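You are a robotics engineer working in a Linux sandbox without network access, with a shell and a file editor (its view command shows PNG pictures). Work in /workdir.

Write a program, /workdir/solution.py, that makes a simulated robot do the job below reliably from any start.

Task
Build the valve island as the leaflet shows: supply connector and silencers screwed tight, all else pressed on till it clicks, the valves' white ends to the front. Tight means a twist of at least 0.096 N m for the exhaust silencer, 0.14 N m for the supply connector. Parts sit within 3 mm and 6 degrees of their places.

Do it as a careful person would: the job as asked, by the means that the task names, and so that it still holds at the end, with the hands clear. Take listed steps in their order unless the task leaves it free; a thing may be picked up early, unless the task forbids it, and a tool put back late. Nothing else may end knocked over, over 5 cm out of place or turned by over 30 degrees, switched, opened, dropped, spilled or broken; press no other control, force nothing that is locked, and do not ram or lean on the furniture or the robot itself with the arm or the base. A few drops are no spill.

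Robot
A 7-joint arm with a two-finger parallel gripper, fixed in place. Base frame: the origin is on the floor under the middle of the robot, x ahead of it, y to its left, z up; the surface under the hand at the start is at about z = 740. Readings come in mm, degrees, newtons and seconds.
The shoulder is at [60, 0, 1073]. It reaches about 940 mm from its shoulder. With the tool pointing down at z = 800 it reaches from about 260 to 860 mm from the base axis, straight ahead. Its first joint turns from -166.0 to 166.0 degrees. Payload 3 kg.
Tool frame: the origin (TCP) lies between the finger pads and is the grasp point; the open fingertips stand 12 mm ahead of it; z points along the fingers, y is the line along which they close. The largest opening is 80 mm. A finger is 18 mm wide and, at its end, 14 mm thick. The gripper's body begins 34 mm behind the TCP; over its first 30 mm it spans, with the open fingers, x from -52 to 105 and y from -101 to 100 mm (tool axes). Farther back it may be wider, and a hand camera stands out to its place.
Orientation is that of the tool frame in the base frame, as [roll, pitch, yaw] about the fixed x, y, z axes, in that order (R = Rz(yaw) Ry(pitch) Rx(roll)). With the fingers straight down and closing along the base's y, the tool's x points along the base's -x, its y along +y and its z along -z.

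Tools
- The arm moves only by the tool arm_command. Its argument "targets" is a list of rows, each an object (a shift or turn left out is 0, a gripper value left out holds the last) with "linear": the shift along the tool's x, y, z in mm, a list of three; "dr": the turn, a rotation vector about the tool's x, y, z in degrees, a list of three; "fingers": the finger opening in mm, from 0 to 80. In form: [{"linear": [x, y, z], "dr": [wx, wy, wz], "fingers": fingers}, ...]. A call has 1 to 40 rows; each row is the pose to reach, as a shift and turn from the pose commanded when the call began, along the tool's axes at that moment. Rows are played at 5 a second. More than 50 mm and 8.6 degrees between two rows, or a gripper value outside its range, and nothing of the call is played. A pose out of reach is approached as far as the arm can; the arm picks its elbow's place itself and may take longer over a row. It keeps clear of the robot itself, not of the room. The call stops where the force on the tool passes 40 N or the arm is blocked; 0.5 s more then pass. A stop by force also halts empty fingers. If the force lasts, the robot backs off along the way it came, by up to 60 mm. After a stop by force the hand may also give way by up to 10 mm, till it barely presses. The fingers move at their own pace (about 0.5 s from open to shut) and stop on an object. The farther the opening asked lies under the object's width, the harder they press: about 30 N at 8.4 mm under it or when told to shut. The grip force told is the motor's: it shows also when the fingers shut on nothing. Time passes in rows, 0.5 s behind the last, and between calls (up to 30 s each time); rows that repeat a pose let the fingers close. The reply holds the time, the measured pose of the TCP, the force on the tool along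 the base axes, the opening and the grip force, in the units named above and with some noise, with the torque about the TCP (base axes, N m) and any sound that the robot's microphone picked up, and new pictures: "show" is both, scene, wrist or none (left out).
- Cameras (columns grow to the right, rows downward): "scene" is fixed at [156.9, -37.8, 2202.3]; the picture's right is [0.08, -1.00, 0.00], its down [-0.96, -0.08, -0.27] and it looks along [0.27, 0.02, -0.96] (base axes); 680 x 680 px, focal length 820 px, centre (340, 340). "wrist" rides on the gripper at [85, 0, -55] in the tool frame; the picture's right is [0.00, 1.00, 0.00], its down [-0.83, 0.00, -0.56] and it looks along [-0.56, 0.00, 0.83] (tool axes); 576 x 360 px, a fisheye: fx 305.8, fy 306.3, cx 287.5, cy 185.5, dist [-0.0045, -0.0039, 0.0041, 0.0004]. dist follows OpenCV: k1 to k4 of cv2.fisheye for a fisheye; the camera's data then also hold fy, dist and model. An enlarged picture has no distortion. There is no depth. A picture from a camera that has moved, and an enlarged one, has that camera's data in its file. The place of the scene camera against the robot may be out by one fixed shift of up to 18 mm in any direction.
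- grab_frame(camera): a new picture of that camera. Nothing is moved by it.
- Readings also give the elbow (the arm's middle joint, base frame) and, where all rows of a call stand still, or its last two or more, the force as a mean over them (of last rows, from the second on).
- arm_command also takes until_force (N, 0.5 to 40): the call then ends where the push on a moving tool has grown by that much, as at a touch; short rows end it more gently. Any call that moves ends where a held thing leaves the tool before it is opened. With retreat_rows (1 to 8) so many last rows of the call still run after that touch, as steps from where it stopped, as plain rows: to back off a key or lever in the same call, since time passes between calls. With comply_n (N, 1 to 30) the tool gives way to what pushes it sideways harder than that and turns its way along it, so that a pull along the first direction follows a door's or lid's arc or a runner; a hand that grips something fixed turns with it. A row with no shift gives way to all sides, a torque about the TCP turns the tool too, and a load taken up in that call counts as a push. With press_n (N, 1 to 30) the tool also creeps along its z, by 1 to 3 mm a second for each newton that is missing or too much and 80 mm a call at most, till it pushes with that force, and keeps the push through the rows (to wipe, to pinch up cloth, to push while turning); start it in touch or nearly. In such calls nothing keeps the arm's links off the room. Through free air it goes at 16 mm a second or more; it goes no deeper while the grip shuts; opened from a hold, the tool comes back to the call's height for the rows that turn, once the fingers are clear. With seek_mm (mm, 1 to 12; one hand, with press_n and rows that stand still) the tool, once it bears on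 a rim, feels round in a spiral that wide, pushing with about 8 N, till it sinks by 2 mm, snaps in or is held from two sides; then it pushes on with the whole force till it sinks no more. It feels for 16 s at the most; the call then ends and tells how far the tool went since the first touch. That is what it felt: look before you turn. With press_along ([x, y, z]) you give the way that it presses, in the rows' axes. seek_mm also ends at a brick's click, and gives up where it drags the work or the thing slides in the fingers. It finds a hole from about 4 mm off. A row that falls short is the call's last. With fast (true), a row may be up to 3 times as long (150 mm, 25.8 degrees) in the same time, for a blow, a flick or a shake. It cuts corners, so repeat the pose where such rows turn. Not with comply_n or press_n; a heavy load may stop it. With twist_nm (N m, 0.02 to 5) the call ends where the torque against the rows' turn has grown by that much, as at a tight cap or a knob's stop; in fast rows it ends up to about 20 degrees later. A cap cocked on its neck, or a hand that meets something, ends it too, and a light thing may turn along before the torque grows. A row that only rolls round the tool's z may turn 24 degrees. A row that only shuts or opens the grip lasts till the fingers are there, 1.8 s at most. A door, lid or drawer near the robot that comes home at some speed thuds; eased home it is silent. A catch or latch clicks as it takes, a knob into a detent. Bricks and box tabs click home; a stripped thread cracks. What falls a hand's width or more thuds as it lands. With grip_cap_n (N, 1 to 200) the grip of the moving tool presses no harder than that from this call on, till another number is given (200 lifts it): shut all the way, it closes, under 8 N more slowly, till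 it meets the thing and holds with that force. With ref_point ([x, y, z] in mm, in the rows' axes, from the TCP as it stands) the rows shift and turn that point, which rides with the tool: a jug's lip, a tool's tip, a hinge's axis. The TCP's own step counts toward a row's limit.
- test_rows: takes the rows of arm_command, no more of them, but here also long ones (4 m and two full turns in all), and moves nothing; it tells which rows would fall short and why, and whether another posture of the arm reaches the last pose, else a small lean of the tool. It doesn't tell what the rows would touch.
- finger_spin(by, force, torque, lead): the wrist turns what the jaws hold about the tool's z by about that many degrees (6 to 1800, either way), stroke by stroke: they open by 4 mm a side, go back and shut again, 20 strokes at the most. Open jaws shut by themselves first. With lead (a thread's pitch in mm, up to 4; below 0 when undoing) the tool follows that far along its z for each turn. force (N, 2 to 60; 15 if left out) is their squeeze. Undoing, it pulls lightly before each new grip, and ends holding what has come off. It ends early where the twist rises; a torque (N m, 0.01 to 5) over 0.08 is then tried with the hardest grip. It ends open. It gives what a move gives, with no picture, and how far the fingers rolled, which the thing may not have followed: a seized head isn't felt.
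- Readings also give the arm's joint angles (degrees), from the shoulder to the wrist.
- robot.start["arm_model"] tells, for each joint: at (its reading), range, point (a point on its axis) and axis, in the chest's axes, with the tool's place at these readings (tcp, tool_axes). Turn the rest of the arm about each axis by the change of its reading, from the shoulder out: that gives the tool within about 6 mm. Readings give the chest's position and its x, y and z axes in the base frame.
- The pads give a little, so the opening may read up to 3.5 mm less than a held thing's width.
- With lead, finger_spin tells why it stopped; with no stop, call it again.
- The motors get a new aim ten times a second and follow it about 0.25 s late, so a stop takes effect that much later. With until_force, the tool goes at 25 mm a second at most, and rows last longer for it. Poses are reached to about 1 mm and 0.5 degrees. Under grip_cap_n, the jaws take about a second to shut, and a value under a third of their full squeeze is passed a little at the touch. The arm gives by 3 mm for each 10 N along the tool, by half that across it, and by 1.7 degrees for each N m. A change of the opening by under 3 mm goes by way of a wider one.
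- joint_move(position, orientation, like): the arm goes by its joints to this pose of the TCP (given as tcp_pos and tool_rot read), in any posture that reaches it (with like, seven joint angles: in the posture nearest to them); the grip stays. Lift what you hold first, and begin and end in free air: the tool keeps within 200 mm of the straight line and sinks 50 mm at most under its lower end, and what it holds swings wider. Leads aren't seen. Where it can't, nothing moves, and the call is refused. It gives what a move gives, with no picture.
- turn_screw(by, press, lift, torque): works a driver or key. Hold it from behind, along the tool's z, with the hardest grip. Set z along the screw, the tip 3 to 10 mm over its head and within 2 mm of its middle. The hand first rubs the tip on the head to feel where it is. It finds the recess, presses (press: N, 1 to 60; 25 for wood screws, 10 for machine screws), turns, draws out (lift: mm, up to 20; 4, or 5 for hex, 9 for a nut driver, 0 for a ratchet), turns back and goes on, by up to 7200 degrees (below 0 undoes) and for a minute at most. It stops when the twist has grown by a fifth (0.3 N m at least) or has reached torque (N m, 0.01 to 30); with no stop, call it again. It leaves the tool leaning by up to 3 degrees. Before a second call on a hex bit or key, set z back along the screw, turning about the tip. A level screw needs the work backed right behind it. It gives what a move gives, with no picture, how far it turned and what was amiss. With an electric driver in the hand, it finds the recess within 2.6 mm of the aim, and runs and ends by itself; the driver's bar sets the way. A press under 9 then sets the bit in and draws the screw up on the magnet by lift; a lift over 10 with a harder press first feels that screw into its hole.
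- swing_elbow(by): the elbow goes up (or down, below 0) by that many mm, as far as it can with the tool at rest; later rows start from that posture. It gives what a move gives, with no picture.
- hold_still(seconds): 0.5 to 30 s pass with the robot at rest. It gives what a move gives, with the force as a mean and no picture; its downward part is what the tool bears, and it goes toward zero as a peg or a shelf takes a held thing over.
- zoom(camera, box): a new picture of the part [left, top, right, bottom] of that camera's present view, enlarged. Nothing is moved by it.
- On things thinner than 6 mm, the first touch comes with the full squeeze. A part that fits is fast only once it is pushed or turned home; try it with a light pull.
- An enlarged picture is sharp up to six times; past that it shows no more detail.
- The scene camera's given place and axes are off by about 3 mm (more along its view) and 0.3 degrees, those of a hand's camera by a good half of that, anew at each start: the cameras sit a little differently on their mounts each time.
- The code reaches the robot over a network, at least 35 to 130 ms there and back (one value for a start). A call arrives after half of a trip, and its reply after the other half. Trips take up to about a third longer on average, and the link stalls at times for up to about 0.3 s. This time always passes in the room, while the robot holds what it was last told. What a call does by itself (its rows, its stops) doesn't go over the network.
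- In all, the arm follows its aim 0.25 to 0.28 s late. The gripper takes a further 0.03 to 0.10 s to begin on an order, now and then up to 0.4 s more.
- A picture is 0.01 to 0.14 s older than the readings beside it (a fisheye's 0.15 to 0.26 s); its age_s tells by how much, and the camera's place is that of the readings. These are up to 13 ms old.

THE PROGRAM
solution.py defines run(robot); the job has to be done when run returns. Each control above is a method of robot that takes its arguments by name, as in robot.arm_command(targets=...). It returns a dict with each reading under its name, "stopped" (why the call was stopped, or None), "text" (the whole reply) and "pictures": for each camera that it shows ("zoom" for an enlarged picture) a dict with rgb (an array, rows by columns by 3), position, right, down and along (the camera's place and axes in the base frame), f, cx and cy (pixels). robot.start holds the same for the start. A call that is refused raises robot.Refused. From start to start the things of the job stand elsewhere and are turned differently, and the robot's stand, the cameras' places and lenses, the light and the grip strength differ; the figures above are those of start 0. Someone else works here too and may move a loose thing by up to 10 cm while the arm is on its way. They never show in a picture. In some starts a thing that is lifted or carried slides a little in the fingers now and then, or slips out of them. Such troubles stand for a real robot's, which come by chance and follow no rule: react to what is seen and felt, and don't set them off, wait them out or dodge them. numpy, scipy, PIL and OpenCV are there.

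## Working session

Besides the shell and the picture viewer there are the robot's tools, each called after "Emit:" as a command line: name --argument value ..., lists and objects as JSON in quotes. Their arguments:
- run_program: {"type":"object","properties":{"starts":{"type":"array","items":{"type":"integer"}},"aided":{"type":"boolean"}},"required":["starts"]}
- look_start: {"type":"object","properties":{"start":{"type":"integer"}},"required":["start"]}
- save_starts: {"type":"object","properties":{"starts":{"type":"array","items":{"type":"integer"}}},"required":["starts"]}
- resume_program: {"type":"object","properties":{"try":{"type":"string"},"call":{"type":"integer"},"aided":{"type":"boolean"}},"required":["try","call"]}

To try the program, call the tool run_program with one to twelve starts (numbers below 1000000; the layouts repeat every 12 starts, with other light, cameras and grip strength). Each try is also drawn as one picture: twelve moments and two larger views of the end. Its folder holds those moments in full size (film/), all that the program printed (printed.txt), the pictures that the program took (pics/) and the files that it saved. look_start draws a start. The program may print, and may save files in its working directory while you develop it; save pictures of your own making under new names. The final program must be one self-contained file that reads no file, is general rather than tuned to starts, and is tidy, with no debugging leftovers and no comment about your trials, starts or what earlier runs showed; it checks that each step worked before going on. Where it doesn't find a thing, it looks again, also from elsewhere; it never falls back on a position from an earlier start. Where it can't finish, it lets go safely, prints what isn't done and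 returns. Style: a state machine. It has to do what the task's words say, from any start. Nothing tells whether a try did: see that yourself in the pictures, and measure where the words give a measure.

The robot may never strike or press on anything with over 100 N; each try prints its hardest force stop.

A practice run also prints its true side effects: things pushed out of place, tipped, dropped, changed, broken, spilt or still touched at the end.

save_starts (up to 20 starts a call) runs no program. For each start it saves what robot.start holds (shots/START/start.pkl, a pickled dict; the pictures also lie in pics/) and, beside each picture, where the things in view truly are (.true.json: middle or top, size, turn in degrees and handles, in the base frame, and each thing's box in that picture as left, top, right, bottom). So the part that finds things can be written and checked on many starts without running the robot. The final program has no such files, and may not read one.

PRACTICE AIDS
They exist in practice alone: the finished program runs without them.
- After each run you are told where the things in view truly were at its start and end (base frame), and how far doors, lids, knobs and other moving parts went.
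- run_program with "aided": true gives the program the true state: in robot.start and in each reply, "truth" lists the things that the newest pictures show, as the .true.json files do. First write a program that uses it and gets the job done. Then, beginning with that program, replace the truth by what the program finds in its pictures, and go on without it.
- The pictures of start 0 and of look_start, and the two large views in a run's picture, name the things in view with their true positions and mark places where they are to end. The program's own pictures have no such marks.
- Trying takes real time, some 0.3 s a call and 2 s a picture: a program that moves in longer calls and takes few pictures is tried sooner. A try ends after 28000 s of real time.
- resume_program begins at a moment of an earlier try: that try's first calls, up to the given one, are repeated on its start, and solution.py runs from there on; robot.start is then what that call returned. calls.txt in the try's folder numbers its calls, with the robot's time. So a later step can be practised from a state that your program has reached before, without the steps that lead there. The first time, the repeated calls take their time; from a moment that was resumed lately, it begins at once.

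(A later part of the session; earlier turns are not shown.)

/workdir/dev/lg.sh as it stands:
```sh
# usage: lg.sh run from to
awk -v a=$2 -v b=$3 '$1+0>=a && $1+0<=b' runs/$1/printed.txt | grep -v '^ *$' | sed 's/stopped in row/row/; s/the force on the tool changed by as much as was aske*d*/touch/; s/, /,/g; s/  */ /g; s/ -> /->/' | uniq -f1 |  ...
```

```bash
cd /workdir; sh dev/lg.sh 010_start33 0 5000 200 | grep -v -E 'fing \{|line_up->True|^ ?[0-9]+ (pick->carry|carry->|press->confirm|screw->confirm)' | head -220
```

```text
 2 find_manifold->survey (0.1s #1) 
 21 survey->calibrate (1.0s #9) 
 45 > arm_ {'until_force': 3} | row 14: touch | | p [490.8,471.4,782.3] F [0.1,0.4,-0.1] T [0.0,-0.02,-0.01] gap 0.0 
 47 > arm_ {'press_n': 3} | | | p [490.8,471.4,782.3] F [-1.2,-0.9,2.7] T [-0.04,-0.02,0.01] gap 0.0 
 49 calibrate->take_stock (1.7s #14) M [562.94,407.0,770.3] 45.15 mount [-0.6,0.26,0.47]
 49 take_stock->next_step (4.4s #14) doub0.88 doub0.85 sing0.80 sing0.93 blan0.80 exha0.78 exha0.83 sole0.93 sole0.60 sole0.77 sole0.88 supp0.69 hose0.67 hose0.62 hose0.66 hose0.62 n=16
 49 next_step->examine (0.0s #14) === supply connector the supply port try 1
 60 examine->choose_grip (0.3s #16) [-62.3,-470.2,-18.5] tilt 90 s0.64 err[0.3,-0.8,-0.2] dyaw 0.0 tilt 90.0/90 loose 16
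 60 choose_grip->pick (0.2s #16) cost 14.1 seated False w 23 open 39.0 rel 39.0 at [0.0,9.0,26.0] lean 60 roll 65/12 reach 681/657
 71 feel_hold->(0.2s #18) held c[-0.18,-0.05,10.82] r[0.0,0.2,-0.1] s1.00 pre [-0.04,0.04,10.74] free held c[0.42,-0.23,10.82] r[0.0,1.7,-0.3] s0.63 gap 25.7 F [-0.0,-0.1,-0.2] err[-0.3,0.2,-0.7] dyaw
 78 check_hold->(0.1s #19) seen held c[1.01,-0.27,10.85] r[-0.0,3.2,-0.4] s0.71 err[-0.0,-0.7,0.8] dyaw 0.0 tilt 0.1/0
 83 > arm_ {'until_force': 3} | row 8: touch | | p [571.7,27.8,766.0] F [-0.1,0.0,0.1] T [-0.01,0.01,0.02] gap 25.7 
 83 sink->(0.0s #19) off [-0.8,0.97,0.13] rot [0.1,0.1,0.2] F [-0.1,0.0,0.1] gap 25.7
 86 set_down->examine (0.0s #19) 
 92 examine->choose_grip (0.6s #21) [-270.5,-268.8,-10.0] tilt 0 s0.66 err[-0.2,-0.4,0.3] dyaw 0.0 tilt 0.0/0 loose 16
 92 choose_grip->pick (0.2s #21) cost 1.3 seated True w 23 open 39.0 rel 33 at [0.0,0.0,29.0] lean 0 roll 14/25 reach 427/563
 101 feel_hold->(0.2s #23) held c[-0.0,-0.03,7.99] r[-0.0,0.2,-0.0] s1.00 pre [-0.43,0.32,7.98] free held c[0.03,-0.27,8.55] r[-0.0,0.3,0.0] s0.75 gap 26.0 F [-0.1,0.1,0.1] err[-0.5,-0.1,0.4] dyaw 0.0
 107 check_hold->(0.2s #24) seen held c[-0.02,-0.28,8.59] r[-0.1,0.2,0.1] s0.76 err[0.1,-0.6,0.9] dyaw 0.0 tilt 0.1/0
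 115 > arm_ {'until_force': 5} | row 8: touch | | p [476.3,492.8,794.1] F [0.8,-0.6,0.2] T [-0.01,0.0,0.01] gap 26.0 
 115 sink->(0.0s #24) off [-0.29,-0.05,5.81] rot [0.1,0.1,-0.1] F [0.8,-0.6,0.2] gap 26.0
 245 seen_seated->(0.0s #25) [-0.3,0.1,-0.2] s0.72 err[-0.8,-1.0,0.1] dyaw 0.0 tilt 0.2/0
 245 confirm->next_step (0.1s #25) 
 245 next_step->examine (0.0s #25) === exhaust silencer the rear exhaust port try 1
 251 examine->choose_grip (0.7s #27) [-51.4,-167.8,-7.5] tilt 0 s0.74 err[-0.3,0.2,0.8] dyaw 0.0 tilt 0.0/0 loose 15
 251 choose_grip->pick (0.7s #27) cost 0.8 seated True w 18 open 34.0 rel 28 at [0.0,0.0,34.0] lean 0 roll 92/16 reach 557/616
 262 feel_hold->(0.1s #29) held c[-0.87,-0.04,11.25] r[0.0,-0.0,-0.0] s1.00 pre [-0.76,0.87,11.25] free held c[-0.69,-0.19,11.1] r[0.1,-0.0,0.0] s0.69 gap 17.2 F [-0.0,0.1,-0.1] err[-0.1,-0.3,-1.0] dy
 267 check_hold->(0.1s #30) seen held c[-0.58,-0.21,11.17] r[0.0,0.1,0.1] s0.71 err[0.4,0.1,-0.1] dyaw 0.0 tilt 0.2/0
 275 > arm_ {'until_force': 5} | row 8: touch | | p [670.2,341.9,801.0] F [-1.6,-1.8,-0.6] T [-0.09,0.05,-0.02] gap 17.2 
 275 sink->(0.0s #30) off [0.43,0.05,5.95] rot [0.1,-0.1,0.0] F [-1.6,-1.8,-0.6] gap 17.2
 403 seen_seated->(0.0s #31) [-0.5,0.6,-0.6] s0.77 err[-0.2,0.3,-0.8] dyaw 0.0 tilt 0.2/0
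 403 confirm->next_step (0.1s #31) 
 403 next_step->examine (0.0s #31) === exhaust silencer the front exhaust port try 1
 408 examine->choose_grip (0.4s #33) [-55.0,-313.3,1.0] tilt 0 s0.73 err[0.3,0.1,0.3] dyaw 0.0 tilt 0.0/0 loose 14
 408 choose_grip->pick (0.6s #33) cost 0.1 seated True w 18 open 34.0 rel 28 at [0.0,0.0,34.0] lean 0 roll 27/17 reach 619/561
 417 feel_hold->(0.1s #35) held c[-0.38,-0.01,11.89] r[0.0,-0.1,0.0] s1.00 pre [-0.22,-1.08,11.9] free held c[-0.38,-0.17,11.74] r[0.1,0.1,0.0] s0.63 gap 17.1 F [-0.1,-0.2,-0.2] err[-0.4,0.0,-1.0] dya
 421 check_hold->(0.1s #36) seen held c[-0.39,-0.11,11.73] r[-0.1,0.4,0.1] s0.63 err[0.1,-0.7,-0.4] dyaw 0.0 tilt 0.3/1
 429 > arm_ {'until_force': 5} | row 9: touch | | p [629.0,300.9,799.4] F [0.4,0.3,-0.7] T [-0.02,0.0,0.02] gap 17.1 
 429 sink->(0.0s #36) off [-0.17,0.33,3.71] rot [-0.0,-0.2,0.2] F [0.4,0.3,-0.7] gap 17.1
 550 seen_seated->(0.0s #37) [-0.2,0.1,-0.7] s0.74 err[0.4,-0.0,-0.9] dyaw 0.0 tilt 0.3/0
 550 confirm->next_step (0.1s #37) 
 550 next_step->examine (0.0s #37) === blanking cover station 3 try 1
 556 examine->choose_grip (0.3s #39) [86.6,271.2,-16.1] tilt 0 s0.93 err[-0.3,-0.4,0.2] dyaw -0.3 tilt 0.0/0 loose 13
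 556 choose_grip->pick (0.1s #39) cost 4.0 seated True w 18 open 34.0 rel 28 at [0.0,0.0,20.0] lean 0 roll 115/6 reach 677/564
 567 feel_hold->(0.1s #41) held c[-0.44,-0.09,10.9] r[0.0,0.1,-0.1] s1.00 pre [-0.5,-0.85,10.9] free held c[-0.52,-0.17,10.96] r[-0.1,0.0,-0.3] s0.68 gap 17.7 F [-0.0,-0.2,0.1] err[-0.1,0.1,-0.2] dyaw
 574 check_hold->(0.1s #42) seen held c[0.15,-0.18,10.6] r[-0.2,0.4,-0.2] s0.79 err[-0.2,0.3,-0.2] dyaw 0.9 tilt 0.3/0
 582 > arm_ {'until_force': 12} | row 11: touch | snap | p [562.4,406.9,790.0] F [-0.3,-0.3,0.6] T [-0.06,0.01,-0.03] gap 17.7 
 582 sink->(0.0s #42) off [0.01,0.21,-0.2] rot [-0.0,-0.0,-0.0] F [-0.3,-0.3,0.6] gap 17.7
 586 seen_seated->(0.0s #43) [0.0,-0.1,-0.2] s0.95 err[0.1,-0.1,0.1] dyaw -0.1 tilt 0.2/0
 586 confirm->next_step (0.1s #43) 
 586 next_step->examine (0.0s #43) === single valve station 2 try 1
 592 examine->choose_grip (0.3s #45) [21.1,263.2,-9.1] tilt 0 s1.03 err[0.2,-0.4,0.2] dyaw 0.3 tilt 0.0/0 loose 12
 592 choose_grip->pick (0.1s #45) cost 1.1 seated True w 48 open 64.0 rel 58 at [0.0,0.0,27.0] lean 0 roll 58/93 reach 611/560
 600 feel_hold->(0.2s #47) held c[0.41,-0.04,11.25] r[-0.0,-0.0,0.0] s1.00 pre [0.23,0.02,11.25] free held c[-0.28,-0.38,11.58] r[-0.0,3.3,0.2] s0.78 gap 47.3 F [-0.1,0.1,-0.1] err[0.3,-0.6,-0.0] dyaw
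 605 check_hold->(0.2s #48) seen held c[-0.71,-0.47,11.93] r[-0.1,3.7,0.2] s0.81 err[0.3,-0.5,-0.3] dyaw 0.1 tilt 0.3/0
 613 > arm_ {'until_force': 12} | row 10: touch | snap | p [538.9,431.5,797.3] F [0.1,-0.4,0.6] T [0.02,-0.01,0.01] gap 47.3 
 613 sink->(0.0s #48) off [0.46,-0.22,-0.25] rot [-0.3,0.0,-0.1] F [0.1,-0.4,0.6] gap 47.3
 618 seen_seated->(0.0s #49) [0.8,0.6,-0.9] s0.71 err[-0.0,1.1,-0.6] dyaw 0.2 tilt 0.4/0
 618 confirm->next_step (0.1s #49) 
 618 next_step->examine (0.0s #49) === single valve station 4 try 1
 624 examine->choose_grip (0.4s #51) [-56.5,471.8,-14.0] tilt 0 s0.86 err[0.6,0.7,0.3] dyaw 0.4 tilt 0.0/0 loose 11
 624 choose_grip->pick (0.1s #51) cost 1.3 seated True w 48 open 64.0 rel 58 at [0.0,0.0,27.0] lean 0 roll -26/99 reach 631/568
 634 feel_hold->(0.2s #53) held c[0.81,-0.08,11.35] r[0.1,-0.0,-0.0] s1.00 pre [0.74,-0.08,11.35] free held c[0.78,-0.44,11.35] r[0.1,2.5,-0.1] s0.86 gap 47.6 F [0.2,0.2,-0.1] err[0.4,0.5,-0.4] dyaw 0
 640 check_hold->(0.2s #54) seen held c[0.57,-0.53,11.45] r[0.0,3.0,-0.1] s0.83 err[-0.4,0.6,-0.3] dyaw -0.2 tilt 0.3/0
 649 > arm_ {'until_force': 12} | row 12: touch | snap | p [585.9,384.2,796.9] F [-0.9,0.5,-0.7] T [-0.01,-0.05,0.0] gap 47.6 
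 649 sink->(0.0s #54) off [0.08,0.69,-0.75] rot [-0.3,0.0,0.2] F [-0.9,0.5,-0.7] gap 47.6
 654 seen_seated->(0.0s #55) [0.5,0.5,-1.0] s0.80 err[-0.0,0.9,-0.7] dyaw 0.6 tilt 0.4/0
 654 confirm->next_step (0.1s #55) 
 654 next_step->examine (0.0s #55) === double valve station 1 try 1
 660 examine->choose_grip (0.6s #57) [32.7,303.5,-5.8] tilt 0 s0.88 err[-0.2,0.2,0.5] dyaw -0.7 tilt 0.0/0 loose 10
 660 choose_grip->pick (0.2s #57) cost 1.4 seated True w 48 open 64.0 rel 58 at [0.0,0.0,32.0] lean 0 roll 54/-90 reach 633/559
 668 feel_hold->(0.3s #59) held c[0.31,0.01,12.52] r[0.1,0.2,-0.0] s1.00 pre [0.1,-0.44,12.51] free held c[-0.59,-0.17,13.04] r[0.4,3.0,-0.3] s0.70 gap 47.9 F [0.3,-0.1,0.2] err[0.5,-0.2,-0.1] dyaw -0
 676 check_hold->(0.2s #60) seen held c[-1.04,-0.13,13.4] r[0.4,3.2,-0.4] s0.77 err[0.4,0.2,-0.0] dyaw -1.0 tilt 0.3/0
 684 > arm_ {'until_force': 12} | | snap | p [514.6,455.6,801.8] F [-1.3,-0.1,5.4] T [0.03,0.07,-0.04] gap 47.9 
 684 sink->(0.0s #60) off [0.41,0.75,-0.02] rot [-0.1,-0.0,-0.1] F [-1.3,-0.1,5.4] gap 47.9
 691 seen_seated->(0.0s #61) [0.2,-0.1,-0.9] s0.92 err[0.1,-0.1,-0.6] dyaw -0.6 tilt 0.7/0
 691 confirm->next_step (0.1s #61) 
 691 next_step->examine (0.0s #61) === double valve station 5 try 1
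 697 examine->choose_grip (0.4s #63) [44.9,344.4,-7.1] tilt 0 s1.00 err[0.4,0.7,-0.8] dyaw 0.1 tilt 0.0/0 loose 9
 697 choose_grip->pick (0.2s #63) cost 1.1 seated True w 48 open 64.0 rel 58 at [0.0,0.0,32.0] lean 0 roll 52/102 reach 659/573
 706 feel_hold->(0.3s #65) held c[0.05,-0.1,11.89] r[0.1,0.3,0.0] s1.00 pre [0.43,-0.47,11.89] free held c[-0.31,-0.43,11.8] r[0.0,3.2,0.3] s0.74 gap 47.5 F [0.2,0.3,0.2] err[-0.3,0.7,-0.5] dyaw 0.6 t
 712 check_hold->(0.2s #66) seen held c[-0.69,-0.49,11.98] r[0.1,3.9,0.4] s0.66 err[-0.2,0.5,-0.7] dyaw 0.9 tilt 0.3/0
 721 > arm_ {'until_force': 12} | row 11: touch | snap | p [610.8,359.4,800.4] F [0.3,0.5,-1.8] T [0.06,-0.1,-0.01] gap 47.5 
 721 sink->(0.0s #66) off [0.03,0.57,-0.79] rot [0.1,0.1,-0.3] F [0.3,0.5,-1.8] gap 47.5
 725 seen_seated->(0.0s #67) [0.3,1.0,-0.7] s0.79 err[-0.2,1.1,-0.4] dyaw 1.1 tilt 0.5/0
 725 confirm->next_step (0.1s #67) 
 725 next_step->examine (0.0s #67) === solenoid coil station 1 try 1
 733 examine->choose_grip (0.5s #69) [-89.3,30.2,-13.0] tilt 0 s0.88 err[-0.4,-0.0,0.3] dyaw -1.4 tilt 0.0/0 loose 8
 733 choose_grip->pick (0.2s #69) cost 6.9 seated True w 18 open 34.0 rel 28 at [0.0,0.0,38.0] lean 0 roll -51/0 reach 476/598
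 742 feel_hold->(0.2s #71) held c[-0.48,-0.09,21.02] r[0.1,-0.0,-0.0] s1.00 pre [-0.86,-0.0,21.02] free held c[-2.76,-0.32,23.7] r[0.3,4.9,-0.1] s0.86 gap 17.3 F [0.2,0.1,0.0] err[0.2,-0.1,0.1] dyaw -
 747 check_hold->(0.2s #72) seen held c[-2.03,-0.31,22.86] r[0.3,4.8,-0.1] s0.88 SLID err[-0.0,-0.1,0.5] dyaw 0.1 tilt 0.4/0
 756 > arm_ {'until_force': 12} | row 11: touch | snap | p [542.9,483.4,808.2] F [-0.5,-0.9,0.0] T [0.01,-0.02,0.02] gap 17.3 
 756 sink->(0.0s #72) off [-0.37,0.05,0.71] rot [0.0,0.2,-0.1] F [-0.5,-0.9,0.0] gap 17.3
 760 seen_seated->(0.0s #73) [0.6,0.0,-0.1] s0.42 err[0.4,-0.2,0.2] dyaw 0.1 tilt 0.1/0
 760 confirm->next_step (0.1s #73) 
 760 next_step->examine (0.0s #73) === solenoid coil station 2 try 1
 765 examine->choose_grip (0.8s #75) [132.9,-33.8,-13.0] tilt 0 s0.77 err[0.6,-0.6,0.3] dyaw -0.2 tilt 0.0/0 loose 7
 765 choose_grip->pick (0.1s #75) cost 11.6 seated True w 18 open 34.0 rel 21 at [0.0,0.0,32.0] lean 10 roll -26/3 reach 673/568
 768 pick->examine (0.1s #76) 
 772 examine->search (0.4s #78) [132.9,-33.8,-13.0] tilt 0 s0.77 err[-17.4,-52.6,0.3] dyaw -2.2 tilt 0.0/0 loose 6
 779 search->next_step (0.5s #80) 
 779 next_step->examine (0.0s #80) === solenoid coil station 2 try 2
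 786 examine->choose_grip (0.4s #82) [181.6,-9.3,-13.0] tilt 0 s0.91 err[-0.4,-0.8,0.3] dyaw -0.6 tilt 0.0/0 loose 7
 786 choose_grip->pick (0.1s #82) cost 21.3 seated True w 18 open 34.0 rel 21 at [0.0,0.0,38.0] lean 30 roll -26/3 reach 675/521
 795 feel_hold->(0.2s #84) held c[9.46,-0.06,18.5] r[0.0,-0.2,-0.1] s1.00 pre [9.47,-0.29,18.49] free held c[8.26,-0.23,21.41] r[0.1,1.7,-0.1] s0.83 gap 17.5 F [0.0,-0.0,0.4] err[0.8,-0.4,-0.2] dyaw 0
 799 check_hold->(0.2s #85) seen held c[8.47,-0.24,20.56] r[-0.0,4.6,-0.1] s0.94 SLID err[-0.6,-0.7,0.2] dyaw -0.0 tilt 2.8/0
 808 > arm_ {'until_force': 12} | | snap | p [565.8,458.4,807.6] F [-3.0,2.8,6.9] T [-0.04,0.2,-0.04] gap 17.5 
 808 sink->(0.0s #85) off [-0.13,0.16,0.35] rot [0.1,0.1,0.1] F [-3.0,2.8,6.9] gap 17.5
 811 > arm_ {} | | pop | p [566.0,458.9,807.5] F [0.6,0.8,-0.1] T [0.01,0.0,0.01] gap 21.2 
 813 seen_seated->(0.0s #86) NOT SEEN
 813 confirm->search (0.1s #86) 
 820 search->next_step (0.3s #88) 
 820 next_step->examine (0.0s #88) === solenoid coil station 2 try 3
 826 examine->choose_grip (0.8s #90) [-122.8,105.4,-13.0] tilt 0 s0.90 err[-0.4,0.3,0.3] dyaw -0.1 tilt 0.0/0 loose 6
 826 choose_grip->pick (0.2s #90) cost 13.3 seated True w 18 open 34.0 rel 21 at [0.0,0.0,38.0] lean 10 roll 53/3 reach 425/567
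 835 feel_hold->(0.2s #92) held c[4.53,-0.06,21.92] r[0.0,0.2,-0.0] s1.00 pre [4.57,-1.44,21.92] free held c[3.5,-0.19,22.62] r[-0.1,-0.2,-0.1] s0.77 gap 17.2 F [0.2,0.1,0.4] err[0.3,0.1,0.1] dyaw -0.
 840 check_hold->(0.2s #93) seen held c[3.54,-0.15,22.48] r[-0.4,1.6,-0.1] s0.80 err[-0.3,0.1,0.6] dyaw -0.8 tilt 0.1/1
 842 > arm_ {'until_force': 6} | row 7: touch | | p [568.4,458.9,843.7] F [-0.6,-1.4,1.4] T [-0.04,0.01,0.04] gap 17.2 
 842 line_up->False (0.0s #93) off [0.06,-1.27,34.02] rot [0.0,0.0,0.1] F [-0.6,-1.4,1.4] gap 17.2
 842 press->let_go (0.0s #93) 
 844 let_go->carry (0.0s #93) 
 848 check_hold->(0.2s #94) seen held c[4.59,-0.17,21.94] r[-0.1,1.2,-0.1] s0.85 SLID err[-0.9,-1.1,0.6] dyaw -0.6 tilt 1.4/1
 853 > arm_ {'until_force': 3} | row 7: touch | | p [522.4,196.9,779.8] F [-0.3,0.4,1.2] T [-0.03,-0.01,0.01] gap 17.2 
 853 sink->(0.0s #94) off [1.34,0.72,0.58] rot [0.2,-0.1,0.1] F [-0.3,0.4,1.2] gap 17.2
 856 set_down->examine (0.0s #94) 
 860 examine->choose_grip (0.5s #96) [-177.1,-119.4,-13.0] tilt 0 s0.91 err[0.7,0.2,0.3] dyaw 0.0 tilt 0.0/0 loose 6
 860 choose_grip->pick (0.4s #96) cost 8.7 seated True w 18 open 34.0 rel 21 at [0.0,0.0,32.0] lean 0 roll 23/3 reach 425/600
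 869 feel_hold->(0.2s #98) held c[1.01,-0.02,14.82] r[0.0,0.1,-0.0] s1.00 pre [0.58,-0.58,14.82] free held c[0.09,-0.28,15.52] r[0.2,1.7,-0.1] s0.72 gap 17.4 F [0.5,0.2,0.0] err[-0.1,-0.5,0.4] dyaw -0
 874 check_hold->(0.1s #99) seen held c[0.09,-0.25,15.64] r[-0.1,1.0,-0.1] s0.84 err[0.5,0.1,-0.0] dyaw -0.9 tilt 0.2/1
 876 > arm_ {'until_force': 6} | row 6: touch | | p [566.2,460.8,836.7] F [-0.8,0.1,-0.4] T [0.03,-0.01,0.01] gap 17.4 
 876 line_up->False (0.0s #99) off [-0.48,1.55,34.57] rot [-0.1,-0.1,-0.0] F [-0.8,0.1,-0.4] gap 17.4
 876 press->let_go (0.0s #99) 
 879 let_go->carry (0.1s #99) 
 882 check_hold->(0.2s #100) seen held c[1.06,-0.33,15.09] r[0.3,2.8,-0.1] s0.82 SLID err[0.1,-1.4,1.2] dyaw 0.2 tilt 1.4/0
 887 > arm_ {'until_force': 3} | row 7: touch | | p [521.7,196.5,772.6] F [-0.9,0.2,1.0] T [-0.05,0.03,0.02] gap 17.4 
 887 sink->(0.0s #100) off [0.18,0.66,0.88] rot [-0.1,-0.3,-0.0] F [-0.9,0.2,1.0] gap 17.4
 890 set_down->examine (0.0s #100) 
 896 examine->choose_grip (0.5s #102) [-179.2,-119.7,-13.0] tilt 0 s0.84 err[0.4,-0.4,0.3] dyaw 0.9 tilt 0.0/0 loose 6
 896 choose_grip->pick (0.4s #102) cost 8.7 seated True w 18 open 34.0 rel 21 at [0.0,0.0,32.0] lean 0 roll 23/3 reach 424/600
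 905 feel_hold->(0.2s #104) held c[-0.97,-0.02,15.08] r[0.0,-0.1,-0.0] s1.00 pre [-0.55,0.37,15.08] free held c[-0.58,-0.23,14.73] r[0.3,0.6,-0.1] s0.66 gap 17.3 F [0.2,0.0,-0.1] err[0.4,0.4,-0.1] dya
 910 check_hold->(0.2s #105) seen held c[-1.19,-0.36,15.09] r[0.4,1.8,-0.2] s0.83 err[0.7,0.6,-0.1] dyaw -0.7 tilt 0.5/0
 912 > arm_ {'until_force': 6} | row 7: touch | | p [567.2,459.0,836.1] F [-0.2,0.1,-0.3] T [-0.01,0.02,-0.03] gap 17.3 
 912 line_up->False (0.0s #105) off [0.86,-0.42,33.72] rot [-0.1,-0.1,0.2] F [-0.2,0.1,-0.3] gap 17.3
 912 press->let_go (0.0s #105) 
 915 let_go->carry (0.1s #105) 
 918 check_hold->(0.2s #106) seen held c[-3.7,-0.35,17.92] r[0.4,10.2,-0.2] s0.83 SLID err[2.0,1.9,-3.2] dyaw -0.0 tilt 9.7/1
 923 > arm_ {'until_force': 3} | row 8: touch | | p [515.7,190.5,773.2] F [-0.1,0.1,-0.3] T [0.0,-0.03,0.01] gap 17.3 
 923 sink->(0.0s #106) off [0.18,0.78,-1.51] rot [0.1,0.0,-0.0] F [-0.1,0.1,-0.3] gap 17.3
 926 set_down->examine (0.0s #106) 
 932 examine->choose_grip (0.3s #108) [-180.8,-119.8,-13.0] tilt 0 s0.88 err[0.4,-0.6,0.3] dyaw 1.6 tilt 0.0/0 loose 6
 932 choose_grip->pick (0.2s #108) cost 8.7 seated True w 18 open 34.0 rel 21 at [0.0,0.0,32.0] lean 0 roll 25/3 reach 422/600
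 939 feel_hold->(0.1s #110) held c[-0.24,-0.04,14.64] r[0.0,-0.5,-0.0] s1.00 pre [-0.06,0.15,14.65] free held c[-0.58,-0.17,14.69] r[0.2,2.2,-0.1] s0.69 gap 17.4 F [-0.1,0.2,0.3] err[-0.3,-0.5,0.4] dy
 944 check_hold->(0.1s #111) seen held c[-1.03,-0.28,15.06] r[0.3,1.3,-0.1] s0.84 err[-0.4,-0.4,0.6] dyaw 0.4 tilt 0.3/0
 946 > arm_ {'until_force': 6} | row 7: touch | | p [568.1,459.3,836.0] F [-0.3,0.1,-0.1] T [0.0,0.0,0.02] gap 17.4 
 946 line_up->False (0.0s #111) off [1.05,-0.83,34.06] rot [-0.0,-0.4,-0.2] F [-0.3,0.1,-0.1] gap 17.4
 946 press->let_go (0.0s #111) 
 949 let_go->carry (0.0s #111) 
 952 check_hold->(0.2s #112) seen held c[-2.68,-0.32,17.15] r[0.3,7.4,-0.1] s0.85 SLID err[1.0,1.6,-2.2] dyaw 0.0 tilt 5.3/1
 958 > arm_ {'until_force': 3} | row 9: touch | | p [518.7,192.6,772.4] F [0.4,0.4,1.3] T [0.01,-0.02,0.0] gap 17.4 
 958 sink->(0.0s #112) off [0.46,0.14,-1.73] rot [0.2,0.1,0.1] F [0.4,0.4,1.3] gap 17.4
 960 set_down->examine (0.0s #112) 
 966 examine->choose_grip (0.3s #114) [-181.1,-119.9,-13.0] tilt 0 s0.88 err[0.2,0.0,0.3] dyaw 1.3 tilt 0.0/0 loose 6
 966 choose_grip->pick (0.2s #114) cost 8.7 seated True w 18 open 34.0 rel 21 at [0.0,0.0,32.0] lean 0 roll 23/3 reach 422/600
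 974 feel_hold->(0.1s #116) held c[0.54,-0.01,14.57] r[0.0,-0.0,-0.0] s1.00 pre [0.26,-0.52,14.56] free held c[-0.75,-0.24,15.23] r[0.3,2.1,-0.1] s0.76 gap 17.3 F [-0.0,-0.2,-0.1] err[-0.2,0.1,0.3] dy
 978 check_hold->(0.2s #117) seen held c[-0.85,-0.22,15.41] r[0.1,1.1,-0.1] s0.85 err[-0.1,0.2,-0.1] dyaw 0.5 tilt 0.4/1
 981 > arm_ {'until_force': 6} | row 6: touch | | p [568.5,458.9,836.1] F [-0.8,0.0,1.6] T [0.02,-0.03,0.02] gap 17.3 
 981 line_up->False (0.0s #117) off [0.3,-1.3,34.23] rot [0.1,-0.2,-0.1] F [-0.8,0.0,1.6] gap 17.3
 981 press->let_go (0.0s #117) 
 983 let_go->carry (0.0s #117) 
 986 check_hold->(0.2s #118) seen held c[-2.35,-0.21,17.54] r[0.3,7.4,-0.1] s0.85 SLID err[1.0,0.7,-1.9] dyaw 0.0 tilt 5.5/0
 992 sink->(0.0s #118) off [-0.3,0.63,-0.89] rot [0.4,0.2,-0.1] F [0.4,-0.2,1.0] gap 17.3
 994 set_down->examine (0.0s #118) 
 1001 examine->choose_grip (0.4s #120) [-181.2,-119.6,-13.0] tilt 0 s0.93 err[-0.1,0.2,0.3] dyaw -1.1 tilt 0.0/0 loose 6
 1001 choose_grip->pick (0.3s #120) cost 8.7 seated True w 18 open 34.0 rel 21 at [0.0,0.0,32.0] lean 0 roll 21/3 reach 422/600
 1009 feel_hold->(0.2s #122) held c[0.42,-0.04,15.14] r[0.0,-0.3,-0.0] s1.00 pre [0.8,0.28,15.14] free held c[-0.86,-0.36,15.66] r[0.4,1.9,-0.2] s0.78 gap 17.6 F [-0.1,0.1,-0.0] err[-0.3,0.1,0.1] dyaw
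 1014 check_hold->(0.2s #123) seen held c[-0.57,-0.32,15.58] r[0.2,1.4,-0.2] s0.86 err[0.3,0.3,-0.2] dyaw -0.2 tilt 0.4/0
 1016 > arm_ {'until_force': 6} | row 7: touch | | p [568.0,459.6,836.2] F [0.5,-0.1,-0.4] T [0.02,0.0,0.01] gap 17.6 
 1016 line_up->False (0.0s #123) off [0.3,-0.43,33.77] rot [0.2,0.1,0.2] F [0.5,-0.1,-0.4] gap 17.6
 1016 press->let_go (0.0s #123) 
 1018 let_go->carry (0.0s #123) 
 1022 check_hold->(0.2s #124) seen held c[0.51,-0.44,14.97] r[0.4,3.2,-0.3] s0.80 SLID err[-0.4,-0.7,0.6] dyaw -0.7 tilt 1.4/0
 1027 > arm_ {'until_force': 3} | row 6: touch | | p [521.5,196.0,772.4] F [0.2,0.2,0.0] T [0.01,-0.02,-0.01] gap 17.6 
 1027 sink->(0.0s #124) off [-0.36,0.49,0.66] rot [0.0,0.0,-0.4] F [0.2,0.2,0.0] gap 17.6
 1030 set_down->examine (0.0s #124) 
 1034 examine->choose_grip (0.5s #126) [-178.8,-119.6,-13.0] tilt 0 s0.88 err[0.6,-0.1,0.3] dyaw -0.7 tilt 0.0/0 loose 6
 1034 choose_grip->pick (0.4s #126) cost 8.7 seated True w 18 open 34.0 rel 21 at [0.0,0.0,32.0] lean 0 roll 21/3 reach 424/600
 1043 feel_hold->(0.2s #128) held c[-1.74,-0.02,14.41] r[0.0,0.1,-0.0] s1.00 pre [-1.37,-0.49,14.41] free held c[-2.76,-0.3,14.81] r[0.3,1.9,-0.1] s0.73 gap 17.3 F [0.0,0.2,0.2] err[0.6,0.5,-0.3] dyaw
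 1048 check_hold->(0.2s #129) seen held c[-2.4,-0.3,14.72] r[0.3,1.7,-0.1] s0.82 err[-0.1,0.6,-0.6] dyaw 0.2 tilt 0.2/0
 1050 > arm_ {'until_force': 6} | row 7: touch | | p [565.7,459.4,835.3] F [-0.2,0.5,-0.4] T [-0.02,0.02,0.01] gap 17.3 
 1050 line_up->False (0.0s #129) off [0.97,0.91,33.6] rot [-0.1,-0.2,0.1] F [-0.2,0.5,-0.4] gap 17.3
 1050 press->let_go (0.0s #129) 
 1053 let_go->carry (0.1s #129) 
 1056 check_hold->(0.2s #130) seen held c[-2.45,-0.33,15.62] r[0.3,4.3,-0.1] s0.81 SLID err[0.1,0.5,-1.1] dyaw 0.2 tilt 2.6/0
 1062 > arm_ {'until_force': 3} | row 9: touch | | p [518.8,193.2,771.3] F [0.9,-0.3,0.4] T [-0.04,-0.01,0.02] gap 17.3 
 1062 sink->(0.0s #130) off [-0.7,0.35,-1.11] rot [-0.2,0.2,0.0] F [0.9,-0.3,0.4] gap 17.3
 1064 set_down->examine (0.0s #130) 
 1070 examine->choose_grip (0.4s #132) [-180.8,-119.7,-13.0] tilt 0 s0.89 err[0.3,-0.6,0.3] dyaw 2.0 tilt 0.0/0 loose 6
 1070 choose_grip->pick (0.2s #132) cost 8.7 seated True w 18 open 34.0 rel 21 at [0.0,0.0,32.0] lean 0 roll 24/3 reach 422/600
 1077 feel_hold->(0.2s #134) held c[0.82,-0.02,15.36] r[0.0,0.2,-0.0] s1.00 pre [0.57,0.36,15.36] free held c[1.02,-0.21,15.15] r[0.2,3.1,-0.1] s0.70 gap 17.5 F [0.0,0.1,0.3] err[0.6,-0.0,0.1] dyaw -0
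 1082 check_hold->(0.2s #135) seen held c[-0.08,-0.37,15.91] r[0.4,1.5,-0.3] s0.83 SLID err[0.7,0.8,-0.5] dyaw 0.0 tilt 1.7/0
 1085 > arm_ {'until_force': 6} | row 7: touch | | p [567.1,459.6,837.0] F [-0.8,0.3,1.8] T [0.0,0.05,-0.01] gap 17.5 
 1085 line_up->False (0.0s #135) off [0.29,0.03,33.58] rot [0.0,-0.3,-0.1] F [-0.8,0.3,1.8] gap 17.5
 1085 press->let_go (0.0s #135) 
 1087 let_go->carry (0.1s #135) 
 1090 check_hold->(0.2s #136) seen held c[-1.55,-0.36,16.7] r[0.4,2.9,-0.3] s0.84 SLID err[1.7,1.9,-2.0] dyaw 0.2 tilt 1.6/2
 1096 > arm_ {'until_force': 3} | row 9: touch | | p [519.4,193.9,772.6] F [0.7,-0.3,-0.8] T [0.01,0.01,0.0] gap 17.5 
 1096 sink->(0.0s #136) off [-0.16,0.33,-1.62] rot [-0.2,0.2,-0.5] F [0.7,-0.3,-0.8] gap 17.5
 1098 set_down->examine (0.0s #136) 
 1103 examine->choose_grip (0.3s #138) [-182.6,-119.9,-13.0] tilt 0 s0.91 err[0.1,-0.0,0.3] dyaw -0.0 tilt 0.0/0 loose 6
 1103 choose_grip->pick (0.2s #138) cost 8.7 seated True w 18 open 34.0 rel 21 at [0.0,0.0,32.0] lean 0 roll 22/3 reach 421/600
 1111 feel_hold->(0.1s #140) held c[0.4,-0.01,14.95] r[0.0,-0.1,-0.0] s1.00 pre [0.4,-0.06,14.95] free held c[-0.94,-0.2,15.6] r[0.2,2.2,-0.1] s0.75 gap 17.5 F [-0.0,0.1,0.2] err[0.2,-0.1,-0.1] dyaw 0
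 1116 check_hold->(0.1s #141) seen held c[-0.69,-0.21,15.55] r[0.1,1.2,-0.0] s0.86 err[0.0,0.5,-0.2] dyaw 1.1 tilt 0.4/0
 1118 > arm_ {'until_force': 6} | row 7: touch | | p [568.0,459.3,836.2] F [0.3,-0.7,1.5] T [0.0,-0.02,-0.03] gap 17.5 
 1118 line_up->False (0.0s #141) off [0.17,-0.67,33.95] rot [0.1,0.1,-0.0] F [0.3,-0.7,1.5] gap 17.5
 1118 press->let_go (0.0s #141) 
 1121 let_go->carry (0.0s #141) 
 1124 check_hold->(0.2s #142) seen held c[0.55,-0.2,14.81] r[0.1,3.2,-0.0] s0.81 SLID err[-0.9,-1.4,0.7] dyaw 0.1 tilt 1.2/0
 1129 > arm_ {'until_force': 3} | row 6: touch | | p [522.2,196.8,772.1] F [-0.3,0.2,0.1] T [0.02,0.0,0.02] gap 17.5 
 1129 sink->(0.0s #142) off [0.57,0.65,0.63] rot [0.1,0.1,0.1] F [-0.3,0.2,0.1] gap 17.5
 1132 set_down->next_step (0.0s #142) 
 1132 next_step->examine (0.0s #142) === solenoid coil station 4 try 1
```

```bash
cd /workdir; sh dev/lg.sh 010_start33 1132 1520 170 | grep -v -E 'fing \{|line_up->True|^ ?[0-9]+ (pick->carry|carry->|press->confirm|screw->confirm|confirm->next)' | head -90; grep -n -i pop runs/010_start*/calls.txt | head; sed -n 1,8p runs/010_start33/calls.txt | cut -c1-250; grep -c . runs/010_start33/calls.txt
```

```text
 1132 set_down->next_step (0.0s #142) 
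 1132 next_step->examine (0.0s #142) === solenoid coil station 4 try 1
 1138 examine->choose_grip (0.3s #144) [-178.0,-119.3,-13.0] tilt 0 s0.87 err[0.0,-0.4,0.3] dyaw 0.5 tilt 0.0/0 loose 6
 1138 choose_grip->pick (0.2s #144) cost 1.1 seated True w 18 open 34.0 rel 28 at [0.0,0.0,32.0] lean 0 roll 22/9 reach 425/606
 1146 feel_hold->(0.1s #146) held c[0.04,-0.02,14.01] r[0.0,-0.2,-0.0] s1.00 pre [-0.02,-0.1,14.01] free held c[-1.35,-0.24,14.69] r[0.2,1.8,-0.1] s0.74 gap 17.6 F [0.1,-
 1151 check_hold->(0.2s #147) seen held c[-2.52,-0.22,16.81] r[0.2,7.1,-0.1] s0.90 SLID err[0.3,1.3,-2.2] dyaw 0.2 tilt 5.2/0
 1160 sink->(0.0s #147) off [0.53,0.51,-1.33] rot [0.2,0.0,0.1] F [-2.1,-1.5,5.3] gap 17.6
 1162 > arm_ {'press_n': 18,'seek_mm': 3} | row 2: it sank and bears again,or is held from two sides; | snap | p [614.9,411.4,801.0] F [1.7,0.2,-0.4] T [-0.07,0.1,-0.05] 
 1162 feel_in->(0.0s #147) off [1.4,0.36,-2.2] rot [0.2,1.7,-0.1] F [-1.8,-1.6,9.4] gap 17.6
 1168 seen_seated->(0.0s #148) [0.5,-0.1,-0.4] s0.62 err[0.6,-0.3,-0.1] dyaw 0.3 tilt 0.1/0
 1168 next_step->examine (0.0s #148) === solenoid coil station 5 try 1
 1173 examine->choose_grip (0.5s #150) [-130.9,215.7,-13.0] tilt 0 s0.85 err[-0.3,0.4,0.3] dyaw 2.1 tilt 0.0/0 loose 5
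 1173 choose_grip->pick (0.4s #150) cost 9.2 seated True w 18 open 34.0 rel 21 at [0.0,0.0,32.0] lean 0 roll -40/11 reach 455/612
 1183 feel_hold->(0.1s #152) held c[-0.35,-0.06,15.02] r[0.1,0.0,-0.0] s1.00 pre [-0.53,0.74,15.02] free held c[0.13,-0.15,14.69] r[0.1,1.8,-0.1] s0.76 gap 17.5 F [-0.2,0
 1188 check_hold->(0.2s #153) seen held c[-2.12,-0.35,17.09] r[0.5,5.4,-0.1] s0.90 SLID err[1.9,1.4,-1.8] dyaw 0.1 tilt 3.6/0
 1197 sink->(0.0s #153) off [1.13,-0.0,-1.32] rot [0.4,-0.5,0.1] F [1.5,2.4,2.6] gap 17.5
 1199 > arm_ {'press_n': 18,'seek_mm': 3} | row 2: it sank and bears again,or is held from two sides; | snap | p [639.0,387.0,802.1] F [-1.0,0.0,-0.3] T [-0.01,0.0,-0.02]
 1199 feel_in->(0.0s #153) off [2.08,-0.13,-2.55] rot [0.1,1.8,-0.2] F [-0.8,1.1,10.9] gap 17.5
 1202 > arm_ {} | | pop | p [638.9,387.0,802.1] F [0.5,-0.1,-0.1] T [-0.01,-0.02,0.0] gap 21.3 
 1204 seen_seated->(0.0s #154) [0.4,0.0,-0.3] s0.41 err[0.7,0.7,-0.0] dyaw 0.1 tilt 0.1/0
 1204 next_step->examine (0.0s #154) === hose fitting station 1 try 1
 1209 examine->choose_grip (0.4s #156) [104.9,109.7,-14.5] tilt 0 s0.77 err[0.1,-0.2,0.8] dyaw 0.0 tilt 0.0/0 loose 4
 1209 choose_grip->pick (1.2s #156) cost 2.2 seated True w 14 open 30.0 rel 24 at [0.0,0.0,28.0] lean 0 roll 27/0 reach 668/520
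 1218 feel_hold->(0.2s #158) held c[-0.41,-0.03,12.3] r[0.0,-0.1,0.0] s1.00 pre [-0.29,-0.34,12.3] free held c[-1.56,-0.17,13.17] r[0.2,0.2,0.0] s0.76 gap 12.8 F [0.1,-0.
 1223 check_hold->(0.2s #159) seen held c[-1.98,-0.24,13.46] r[0.3,0.3,0.0] s0.84 err[-0.3,-0.3,0.6] dyaw 0.0 tilt 0.2/0
 1232 > arm_ {'until_force': 12} | | snap | p [485.2,425.7,788.2] F [-2.2,-2.6,8.8] T [0.0,0.11,0.01] gap 12.8 
 1232 sink->(0.0s #159) off [-0.09,0.21,0.1] rot [-0.1,-0.2,-0.1] F [-2.2,-2.6,8.8] gap 12.8
 1238 seen_seated->(0.0s #160) [-0.2,0.1,-0.2] s0.67 err[-0.4,-0.2,-0.4] dyaw 0.0 tilt 0.1/0
 1238 next_step->examine (0.0s #160) === hose fitting station 2 try 1
 1244 examine->choose_grip (0.3s #162) [126.1,-96.5,-14.5] tilt 0 s0.82 err[0.3,0.3,0.8] dyaw 0.0 tilt 0.0/0 loose 3
 1244 choose_grip->pick (0.8s #162) cost 9.6 seated True w 14 open 30.0 rel 24 at [0.0,0.0,25.0] lean 10 roll 147/3 reach 680/557
 1256 feel_hold->(0.3s #164) held c[-1.98,-0.02,9.32] r[0.0,-0.0,0.0] s1.00 pre [-1.83,-0.47,9.35] free held c[-2.09,-0.22,9.38] r[0.2,-0.2,0.0] s0.56 gap 12.8 F [0.0,-0.
 1263 check_hold->(0.2s #165) seen held c[-2.56,-0.31,9.66] r[0.2,-0.3,0.0] s0.79 err[-0.7,0.1,-0.1] dyaw 0.0 tilt 0.3/0
 1273 > arm_ {'until_force': 12} | | snap | p [509.5,401.9,785.2] F [1.7,2.1,5.6] T [-0.04,0.09,-0.05] gap 12.8 
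 1273 sink->(0.0s #165) off [0.07,0.31,-0.13] rot [0.1,-0.1,0.0] F [1.7,2.1,5.6] gap 12.8
 1276 > arm_ {} | | pop | p [509.5,401.9,785.1] F [0.5,-0.2,0.1] T [0.04,-0.01,0.0] gap 23.9 
 1278 seen_seated->(0.0s #166) [0.1,0.3,0.0] s0.71 err[-0.2,0.2,-0.2] dyaw 0.0 tilt 0.2/0
 1278 next_step->examine (0.0s #166) === hose fitting station 4 try 1
 1284 examine->choose_grip (0.4s #168) [63.7,-159.3,-14.5] tilt 0 s0.77 err[-0.2,-0.1,0.8] dyaw 0.0 tilt 0.0/0 loose 2
 1284 choose_grip->pick (1.2s #168) cost 2.5 seated True w 14 open 30.0 rel 24 at [0.0,0.0,28.0] lean 0 roll -27/10 reach 662/529
 1294 feel_hold->(0.2s #170) held c[0.31,-0.0,12.39] r[0.0,-0.4,0.0] s1.00 pre [0.3,-0.58,12.39] free held c[-4.51,0.01,26.3] r[-0.0,39.4,-0.0] s0.17 gap 12.9 F [0.2,-0.2
 1299 check_hold->(0.2s #171) seen held c[-6.8,-0.11,18.3] r[0.1,4.1,0.1] s0.74 SLID err[-3.4,-4.0,2.5] dyaw 0.0 tilt 35.3/0
 1302 > arm_ {'until_force': 6} | row 3: touch | | p [565.3,360.9,807.5] F [-0.2,-0.2,0.6] T [0.01,-0.02,-0.02] gap 12.9 
 1302 line_up->False (0.0s #171) off [0.05,-0.23,26.83] rot [0.1,0.1,0.1] F [-0.2,-0.2,0.6] gap 12.9
 1302 press->let_go (0.0s #171) 
 1305 let_go->carry (0.0s #171) 
 1308 check_hold->(0.2s #172) seen held c[-6.51,-0.16,18.39] r[0.1,3.6,0.1] s0.80 err[-2.2,-2.1,5.6] dyaw 0.0 tilt 0.2/36
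 1312 > arm_ {'until_force': 3} | row 4: touch | | p [527.7,202.3,764.8] F [0.6,-0.4,0.6] T [0.03,0.01,0.0] gap 12.9 
 1312 sink->(0.0s #172) off [0.05,0.58,4.15] rot [0.1,0.2,0.1] F [0.6,-0.4,0.6] gap 12.9
 1315 set_down->examine (0.0s #172) 
 1321 examine->choose_grip (0.4s #174) [-166.1,-118.9,-23.0] tilt 90 s0.87 err[0.1,0.4,0.3] dyaw 0.0 tilt 90.0/90 loose 2
 1321 choose_grip->pick (1.3s #174) cost 7.8 seated False w 14 open 30.0 rel 30.0 at [0.0,9.0,25.0] lean 90 roll 22/21 reach 447/449
 1330 feel_hold->(0.1s #176) held c[10.93,-0.06,7.75] r[0.0,-0.1,-0.1] s1.00 pre [10.81,0.59,7.75] free held c[10.27,-0.18,8.42] r[0.1,-0.5,-0.1] s0.56 gap 12.9 F [-0.1,0
 1334 check_hold->(0.1s #177) seen held c[10.21,-0.3,8.44] r[0.2,-0.2,-0.3] s0.60 err[-0.4,0.4,-0.1] dyaw 0.0 tilt 89.8/90
 1339 > arm_ {'until_force': 3} | row 7: touch | | p [538.9,214.4,754.7] F [-2.1,-1.2,3.9] T [-0.05,0.02,-0.01] gap 12.9 
 1339 sink->(0.0s #177) off [0.03,1.22,-0.23] rot [-0.3,0.2,-0.2] F [-2.1,-1.2,3.9] gap 12.9
 1343 set_down->examine (0.0s #177) 
 1348 examine->choose_grip (0.3s #179) [-164.4,-119.1,-23.0] tilt 90 s0.88 err[0.4,-0.5,0.3] dyaw 0.0 tilt 90.0/90 loose 2
 1348 choose_grip->pick (1.3s #179) cost 7.7 seated False w 14 open 30.0 rel 30.0 at [0.0,9.0,25.0] lean 90 roll 21/21 reach 449/449
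 1358 feel_hold->(0.2s #181) held c[10.0,-0.04,9.16] r[0.0,0.0,-0.0] s1.00 pre [10.38,0.8,9.17] free held c[9.43,-0.21,9.45] r[0.1,-1.0,-0.2] s0.59 gap 12.9 F [0.0,-0.2,-
 1362 check_hold->(0.1s #182) seen held c[9.6,-0.34,9.24] r[0.2,-0.4,-0.3] s0.61 err[-0.2,-0.2,-1.0] dyaw 0.0 tilt 90.1/90
 1367 > arm_ {'until_force': 3} | row 7: touch | | p [539.4,212.3,755.5] F [0.0,-0.1,0.6] T [0.01,-0.01,0.01] gap 12.9 
 1367 sink->(0.0s #182) off [-0.11,-0.66,-1.04] rot [0.2,-0.2,0.1] F [0.0,-0.1,0.6] gap 12.9
 1370 set_down->examine (0.0s #182) 
 1376 examine->choose_grip (0.3s #184) [-165.3,-121.0,-23.0] tilt 90 s0.92 err[0.1,-0.5,0.3] dyaw 0.0 tilt 90.0/90 loose 2
 1376 choose_grip->pick (1.3s #184) cost 7.7 seated False w 14 open 30.0 rel 30.0 at [0.0,9.0,25.0] lean 90 roll 22/21 reach 449/449
 1386 feel_hold->(0.1s #186) held c[9.19,-0.05,10.37] r[0.0,-0.0,-0.0] s1.00 pre [9.17,-0.37,10.37] free held c[8.44,-0.2,11.03] r[0.1,-0.2,-0.1] s0.64 gap 12.9 F [-0.0,0
 1389 check_hold->(0.2s #187) seen held c[8.19,-0.3,11.19] r[0.2,-0.2,-0.2] s0.59 err[-0.0,-0.2,-0.3] dyaw 0.0 tilt 90.1/90
 1395 > arm_ {'until_force': 3} | row 8: touch | | p [538.5,212.3,757.4] F [-0.9,1.3,0.5] T [-0.03,-0.04,-0.02] gap 12.9 
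 1395 sink->(0.0s #187) off [0.02,-0.12,-0.23] rot [-0.1,0.1,0.2] F [-0.9,1.3,0.5] gap 12.9
 1398 set_down->examine (0.0s #187) 
 1402 examine->choose_grip (0.4s #189) [-164.1,-120.4,-23.0] tilt 90 s0.86 err[-0.4,-0.2,0.3] dyaw 0.0 tilt 90.0/90 loose 2
 1402 choose_grip->pick (1.5s #189) cost 7.8 seated False w 14 open 30.0 rel 30.0 at [-0.0,9.0,25.0] lean 90 roll 22/21 reach 450/449
 1412 feel_hold->(0.2s #191) held c[9.41,-0.05,8.59] r[0.0,-0.4,-0.1] s1.00 pre [9.49,-0.12,8.59] free held c[8.78,-0.18,9.14] r[0.1,-1.2,-0.1] s0.56 gap 12.7 F [0.0,0.2,
 1416 check_hold->(0.2s #192) seen held c[8.77,-0.32,9.09] r[0.2,-0.7,-0.3] s0.62 err[0.1,0.2,-0.6] dyaw 0.0 tilt 89.7/90
 1421 > arm_ {'until_force': 3} | row 8: touch | | p [538.8,212.6,754.9] F [0.3,-0.1,0.1] T [-0.01,0.02,0.01] gap 12.7 
 1421 sink->(0.0s #192) off [0.16,0.11,-0.89] rot [0.3,0.1,-0.2] F [0.3,-0.1,0.1] gap 12.7
 1424 set_down->examine (0.0s #192) 
 1429 examine->choose_grip (0.4s #194) [-164.5,-120.1,-23.0] tilt 90 s0.87 err[0.1,-0.4,0.3] dyaw 0.0 tilt 90.0/90 loose 2
 1429 choose_grip->pick (1.6s #194) cost 7.8 seated False w 14 open 30.0 rel 30.0 at [-0.0,9.0,25.0] lean 90 roll 21/21 reach 449/449
 1439 feel_hold->(0.2s #196) held c[9.98,-0.02,8.71] r[0.0,-0.3,-0.0] s1.00 pre [9.76,0.36,8.7] free held c[9.58,-0.15,9.22] r[0.1,-0.2,-0.1] s0.59 gap 12.8 F [-0.2,0.2,0
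 1443 check_hold->(0.2s #197) seen held c[9.34,-0.22,9.47] r[0.1,-0.4,-0.2] s0.62 err[-0.3,-0.2,0.6] dyaw 0.0 tilt 90.0/90
 1448 > arm_ {'until_force': 3} | row 8: touch | | p [538.5,213.4,755.5] F [0.0,0.6,-0.2] T [-0.04,0.0,-0.02] gap 12.8 
 1448 sink->(0.0s #197) off [-0.02,0.69,-0.46] rot [-0.1,-0.0,0.2] F [0.0,0.6,-0.2] gap 12.8
 1451 set_down->examine (0.0s #197) 
 1455 examine->choose_grip (0.4s #199) [-164.3,-119.3,-23.0] tilt 90 s0.87 err[0.6,-0.6,0.3] dyaw 0.0 tilt 90.0/90 loose 2
 1455 choose_grip->pick (1.5s #199) cost 7.8 seated False w 14 open 30.0 rel 30.0 at [-0.0,9.0,25.0] lean 90 roll 21/21 reach 449/449
 1466 feel_hold->(0.2s #201) held c[8.5,-0.02,8.22] r[0.0,0.2,-0.0] s1.00 pre [8.97,0.7,8.23] free held c[7.77,-0.24,8.56] r[0.1,-0.6,-0.2] s0.63 gap 13.0 F [-0.1,0.0,0.0
 1469 check_hold->(0.2s #202) seen held c[7.94,-0.35,8.37] r[0.2,0.0,-0.4] s0.60 err[0.5,0.1,-1.3] dyaw 0.0 tilt 90.0/90
 1475 > arm_ {'until_force': 3} | row 9: touch | | p [537.5,212.1,754.3] F [-0.2,0.3,-0.6] T [0.0,-0.03,0.0] gap 13.0 
1 2.2 s arm_command
2 2.3 s zoom
3 5.3 s arm_command
4 5.4 s zoom
5 7.6 s arm_command
6 7.7 s zoom
7 9.9 s arm_command
8 10.0 s zoom
1094
```

```bash
cd /workdir; grep -B6 -A4 '| pop' runs/010_start24/printed.txt | cut -c1-420; grep -c pop runs/*/printed.txt | grep -v ':0'
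```

```text
   986    > arm_ {'press_n': 18, 'seek_mm': 3} | stopped in row 2: it sank and bears again, or is held from two sides;  | snap | p [624.8, 24.0, 807.8] F [0.0, 0.3, -0.5] T [0.0, -0.03, -0.03] gap 16.8  ], [0.0, 0.0, 1.0]]
heard: snap
hardest press of base, trunk or arm so far: 48 N
stops so far: 7, the hardest at 55 N
stopped in row 2: it sank and bears again, or is held from two sides; the commanded pose is now the measured one
   986 feel_in ->  (0.0s #120) off [-1.86, 0.54, 0.44] rot [0.4, 1.3, -0.0] F [-0.4, 1.6, 7.5] gap 16.8
   989    > arm_ {} |  | pop | p [624.9, 24.0, 807.8] F [0.0, 0.0, 0.6] T [-0.02, -0.01, -0.05] gap 21.1  
   990 press -> confirm (0.0s #120) 
   991 seen_seated ->  (0.0s #121) [0.8, 0.1, 0.2] s0.64 err[0.8, -0.0, -0.6] dyaw -0.1 tilt 0.2/0
   991 confirm -> next_step (0.1s #121) 
   991 next_step -> examine (0.0s #121) === solenoid coil station 4 try 1
--
  1129 pick -> carry (0.3s #143) 
  1133 check_hold ->  (0.2s #144) seen held c[-1.32, 0.02, 14.4] r[-0.1, 0.6, 0.1] s0.83  err[1.0, -0.4, -0.9] dyaw -0.1 tilt 0.3/0
  1133 carry -> press (0.2s #144) 
  1138 line_up -> True (0.0s #144) off [0.22, -0.03, 8.48] rot [-0.1, -0.2, 0.0] F [0.1, 1.2, -1.1] gap 17.2
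  1142    > arm_ {'until_force': 12} |  | snap | p [625.8, -78.1, 800.5] F [-2.5, 0.7, 7.3] T [0.03, 0.07, -0.01] gap 17.2  
  1142 sink ->  (0.0s #144) off [0.62, 0.03, -0.32] rot [-0.0, -0.2, 0.0] F [-2.5, 0.7, 7.3] gap 17.2
  1144    > arm_ {} |  | pop | p [625.7, -78.1, 799.7] F [0.2, 0.1, 0.2] T [-0.01, 0.01, 0.01] gap 21.4  
  1145 press -> confirm (0.0s #144) 
  1146 seen_seated ->  (0.0s #145) [0.7, 0.1, 0.1] s0.41 err[0.6, -0.0, -0.6] dyaw -0.1 tilt 0.1/0
  1146 confirm -> next_step (0.1s #145) 
  1146 next_step -> examine (0.0s #145) === hose fitting station 1 try 1
runs/010_start24/printed.txt:2
runs/010_start33/printed.txt:3
```

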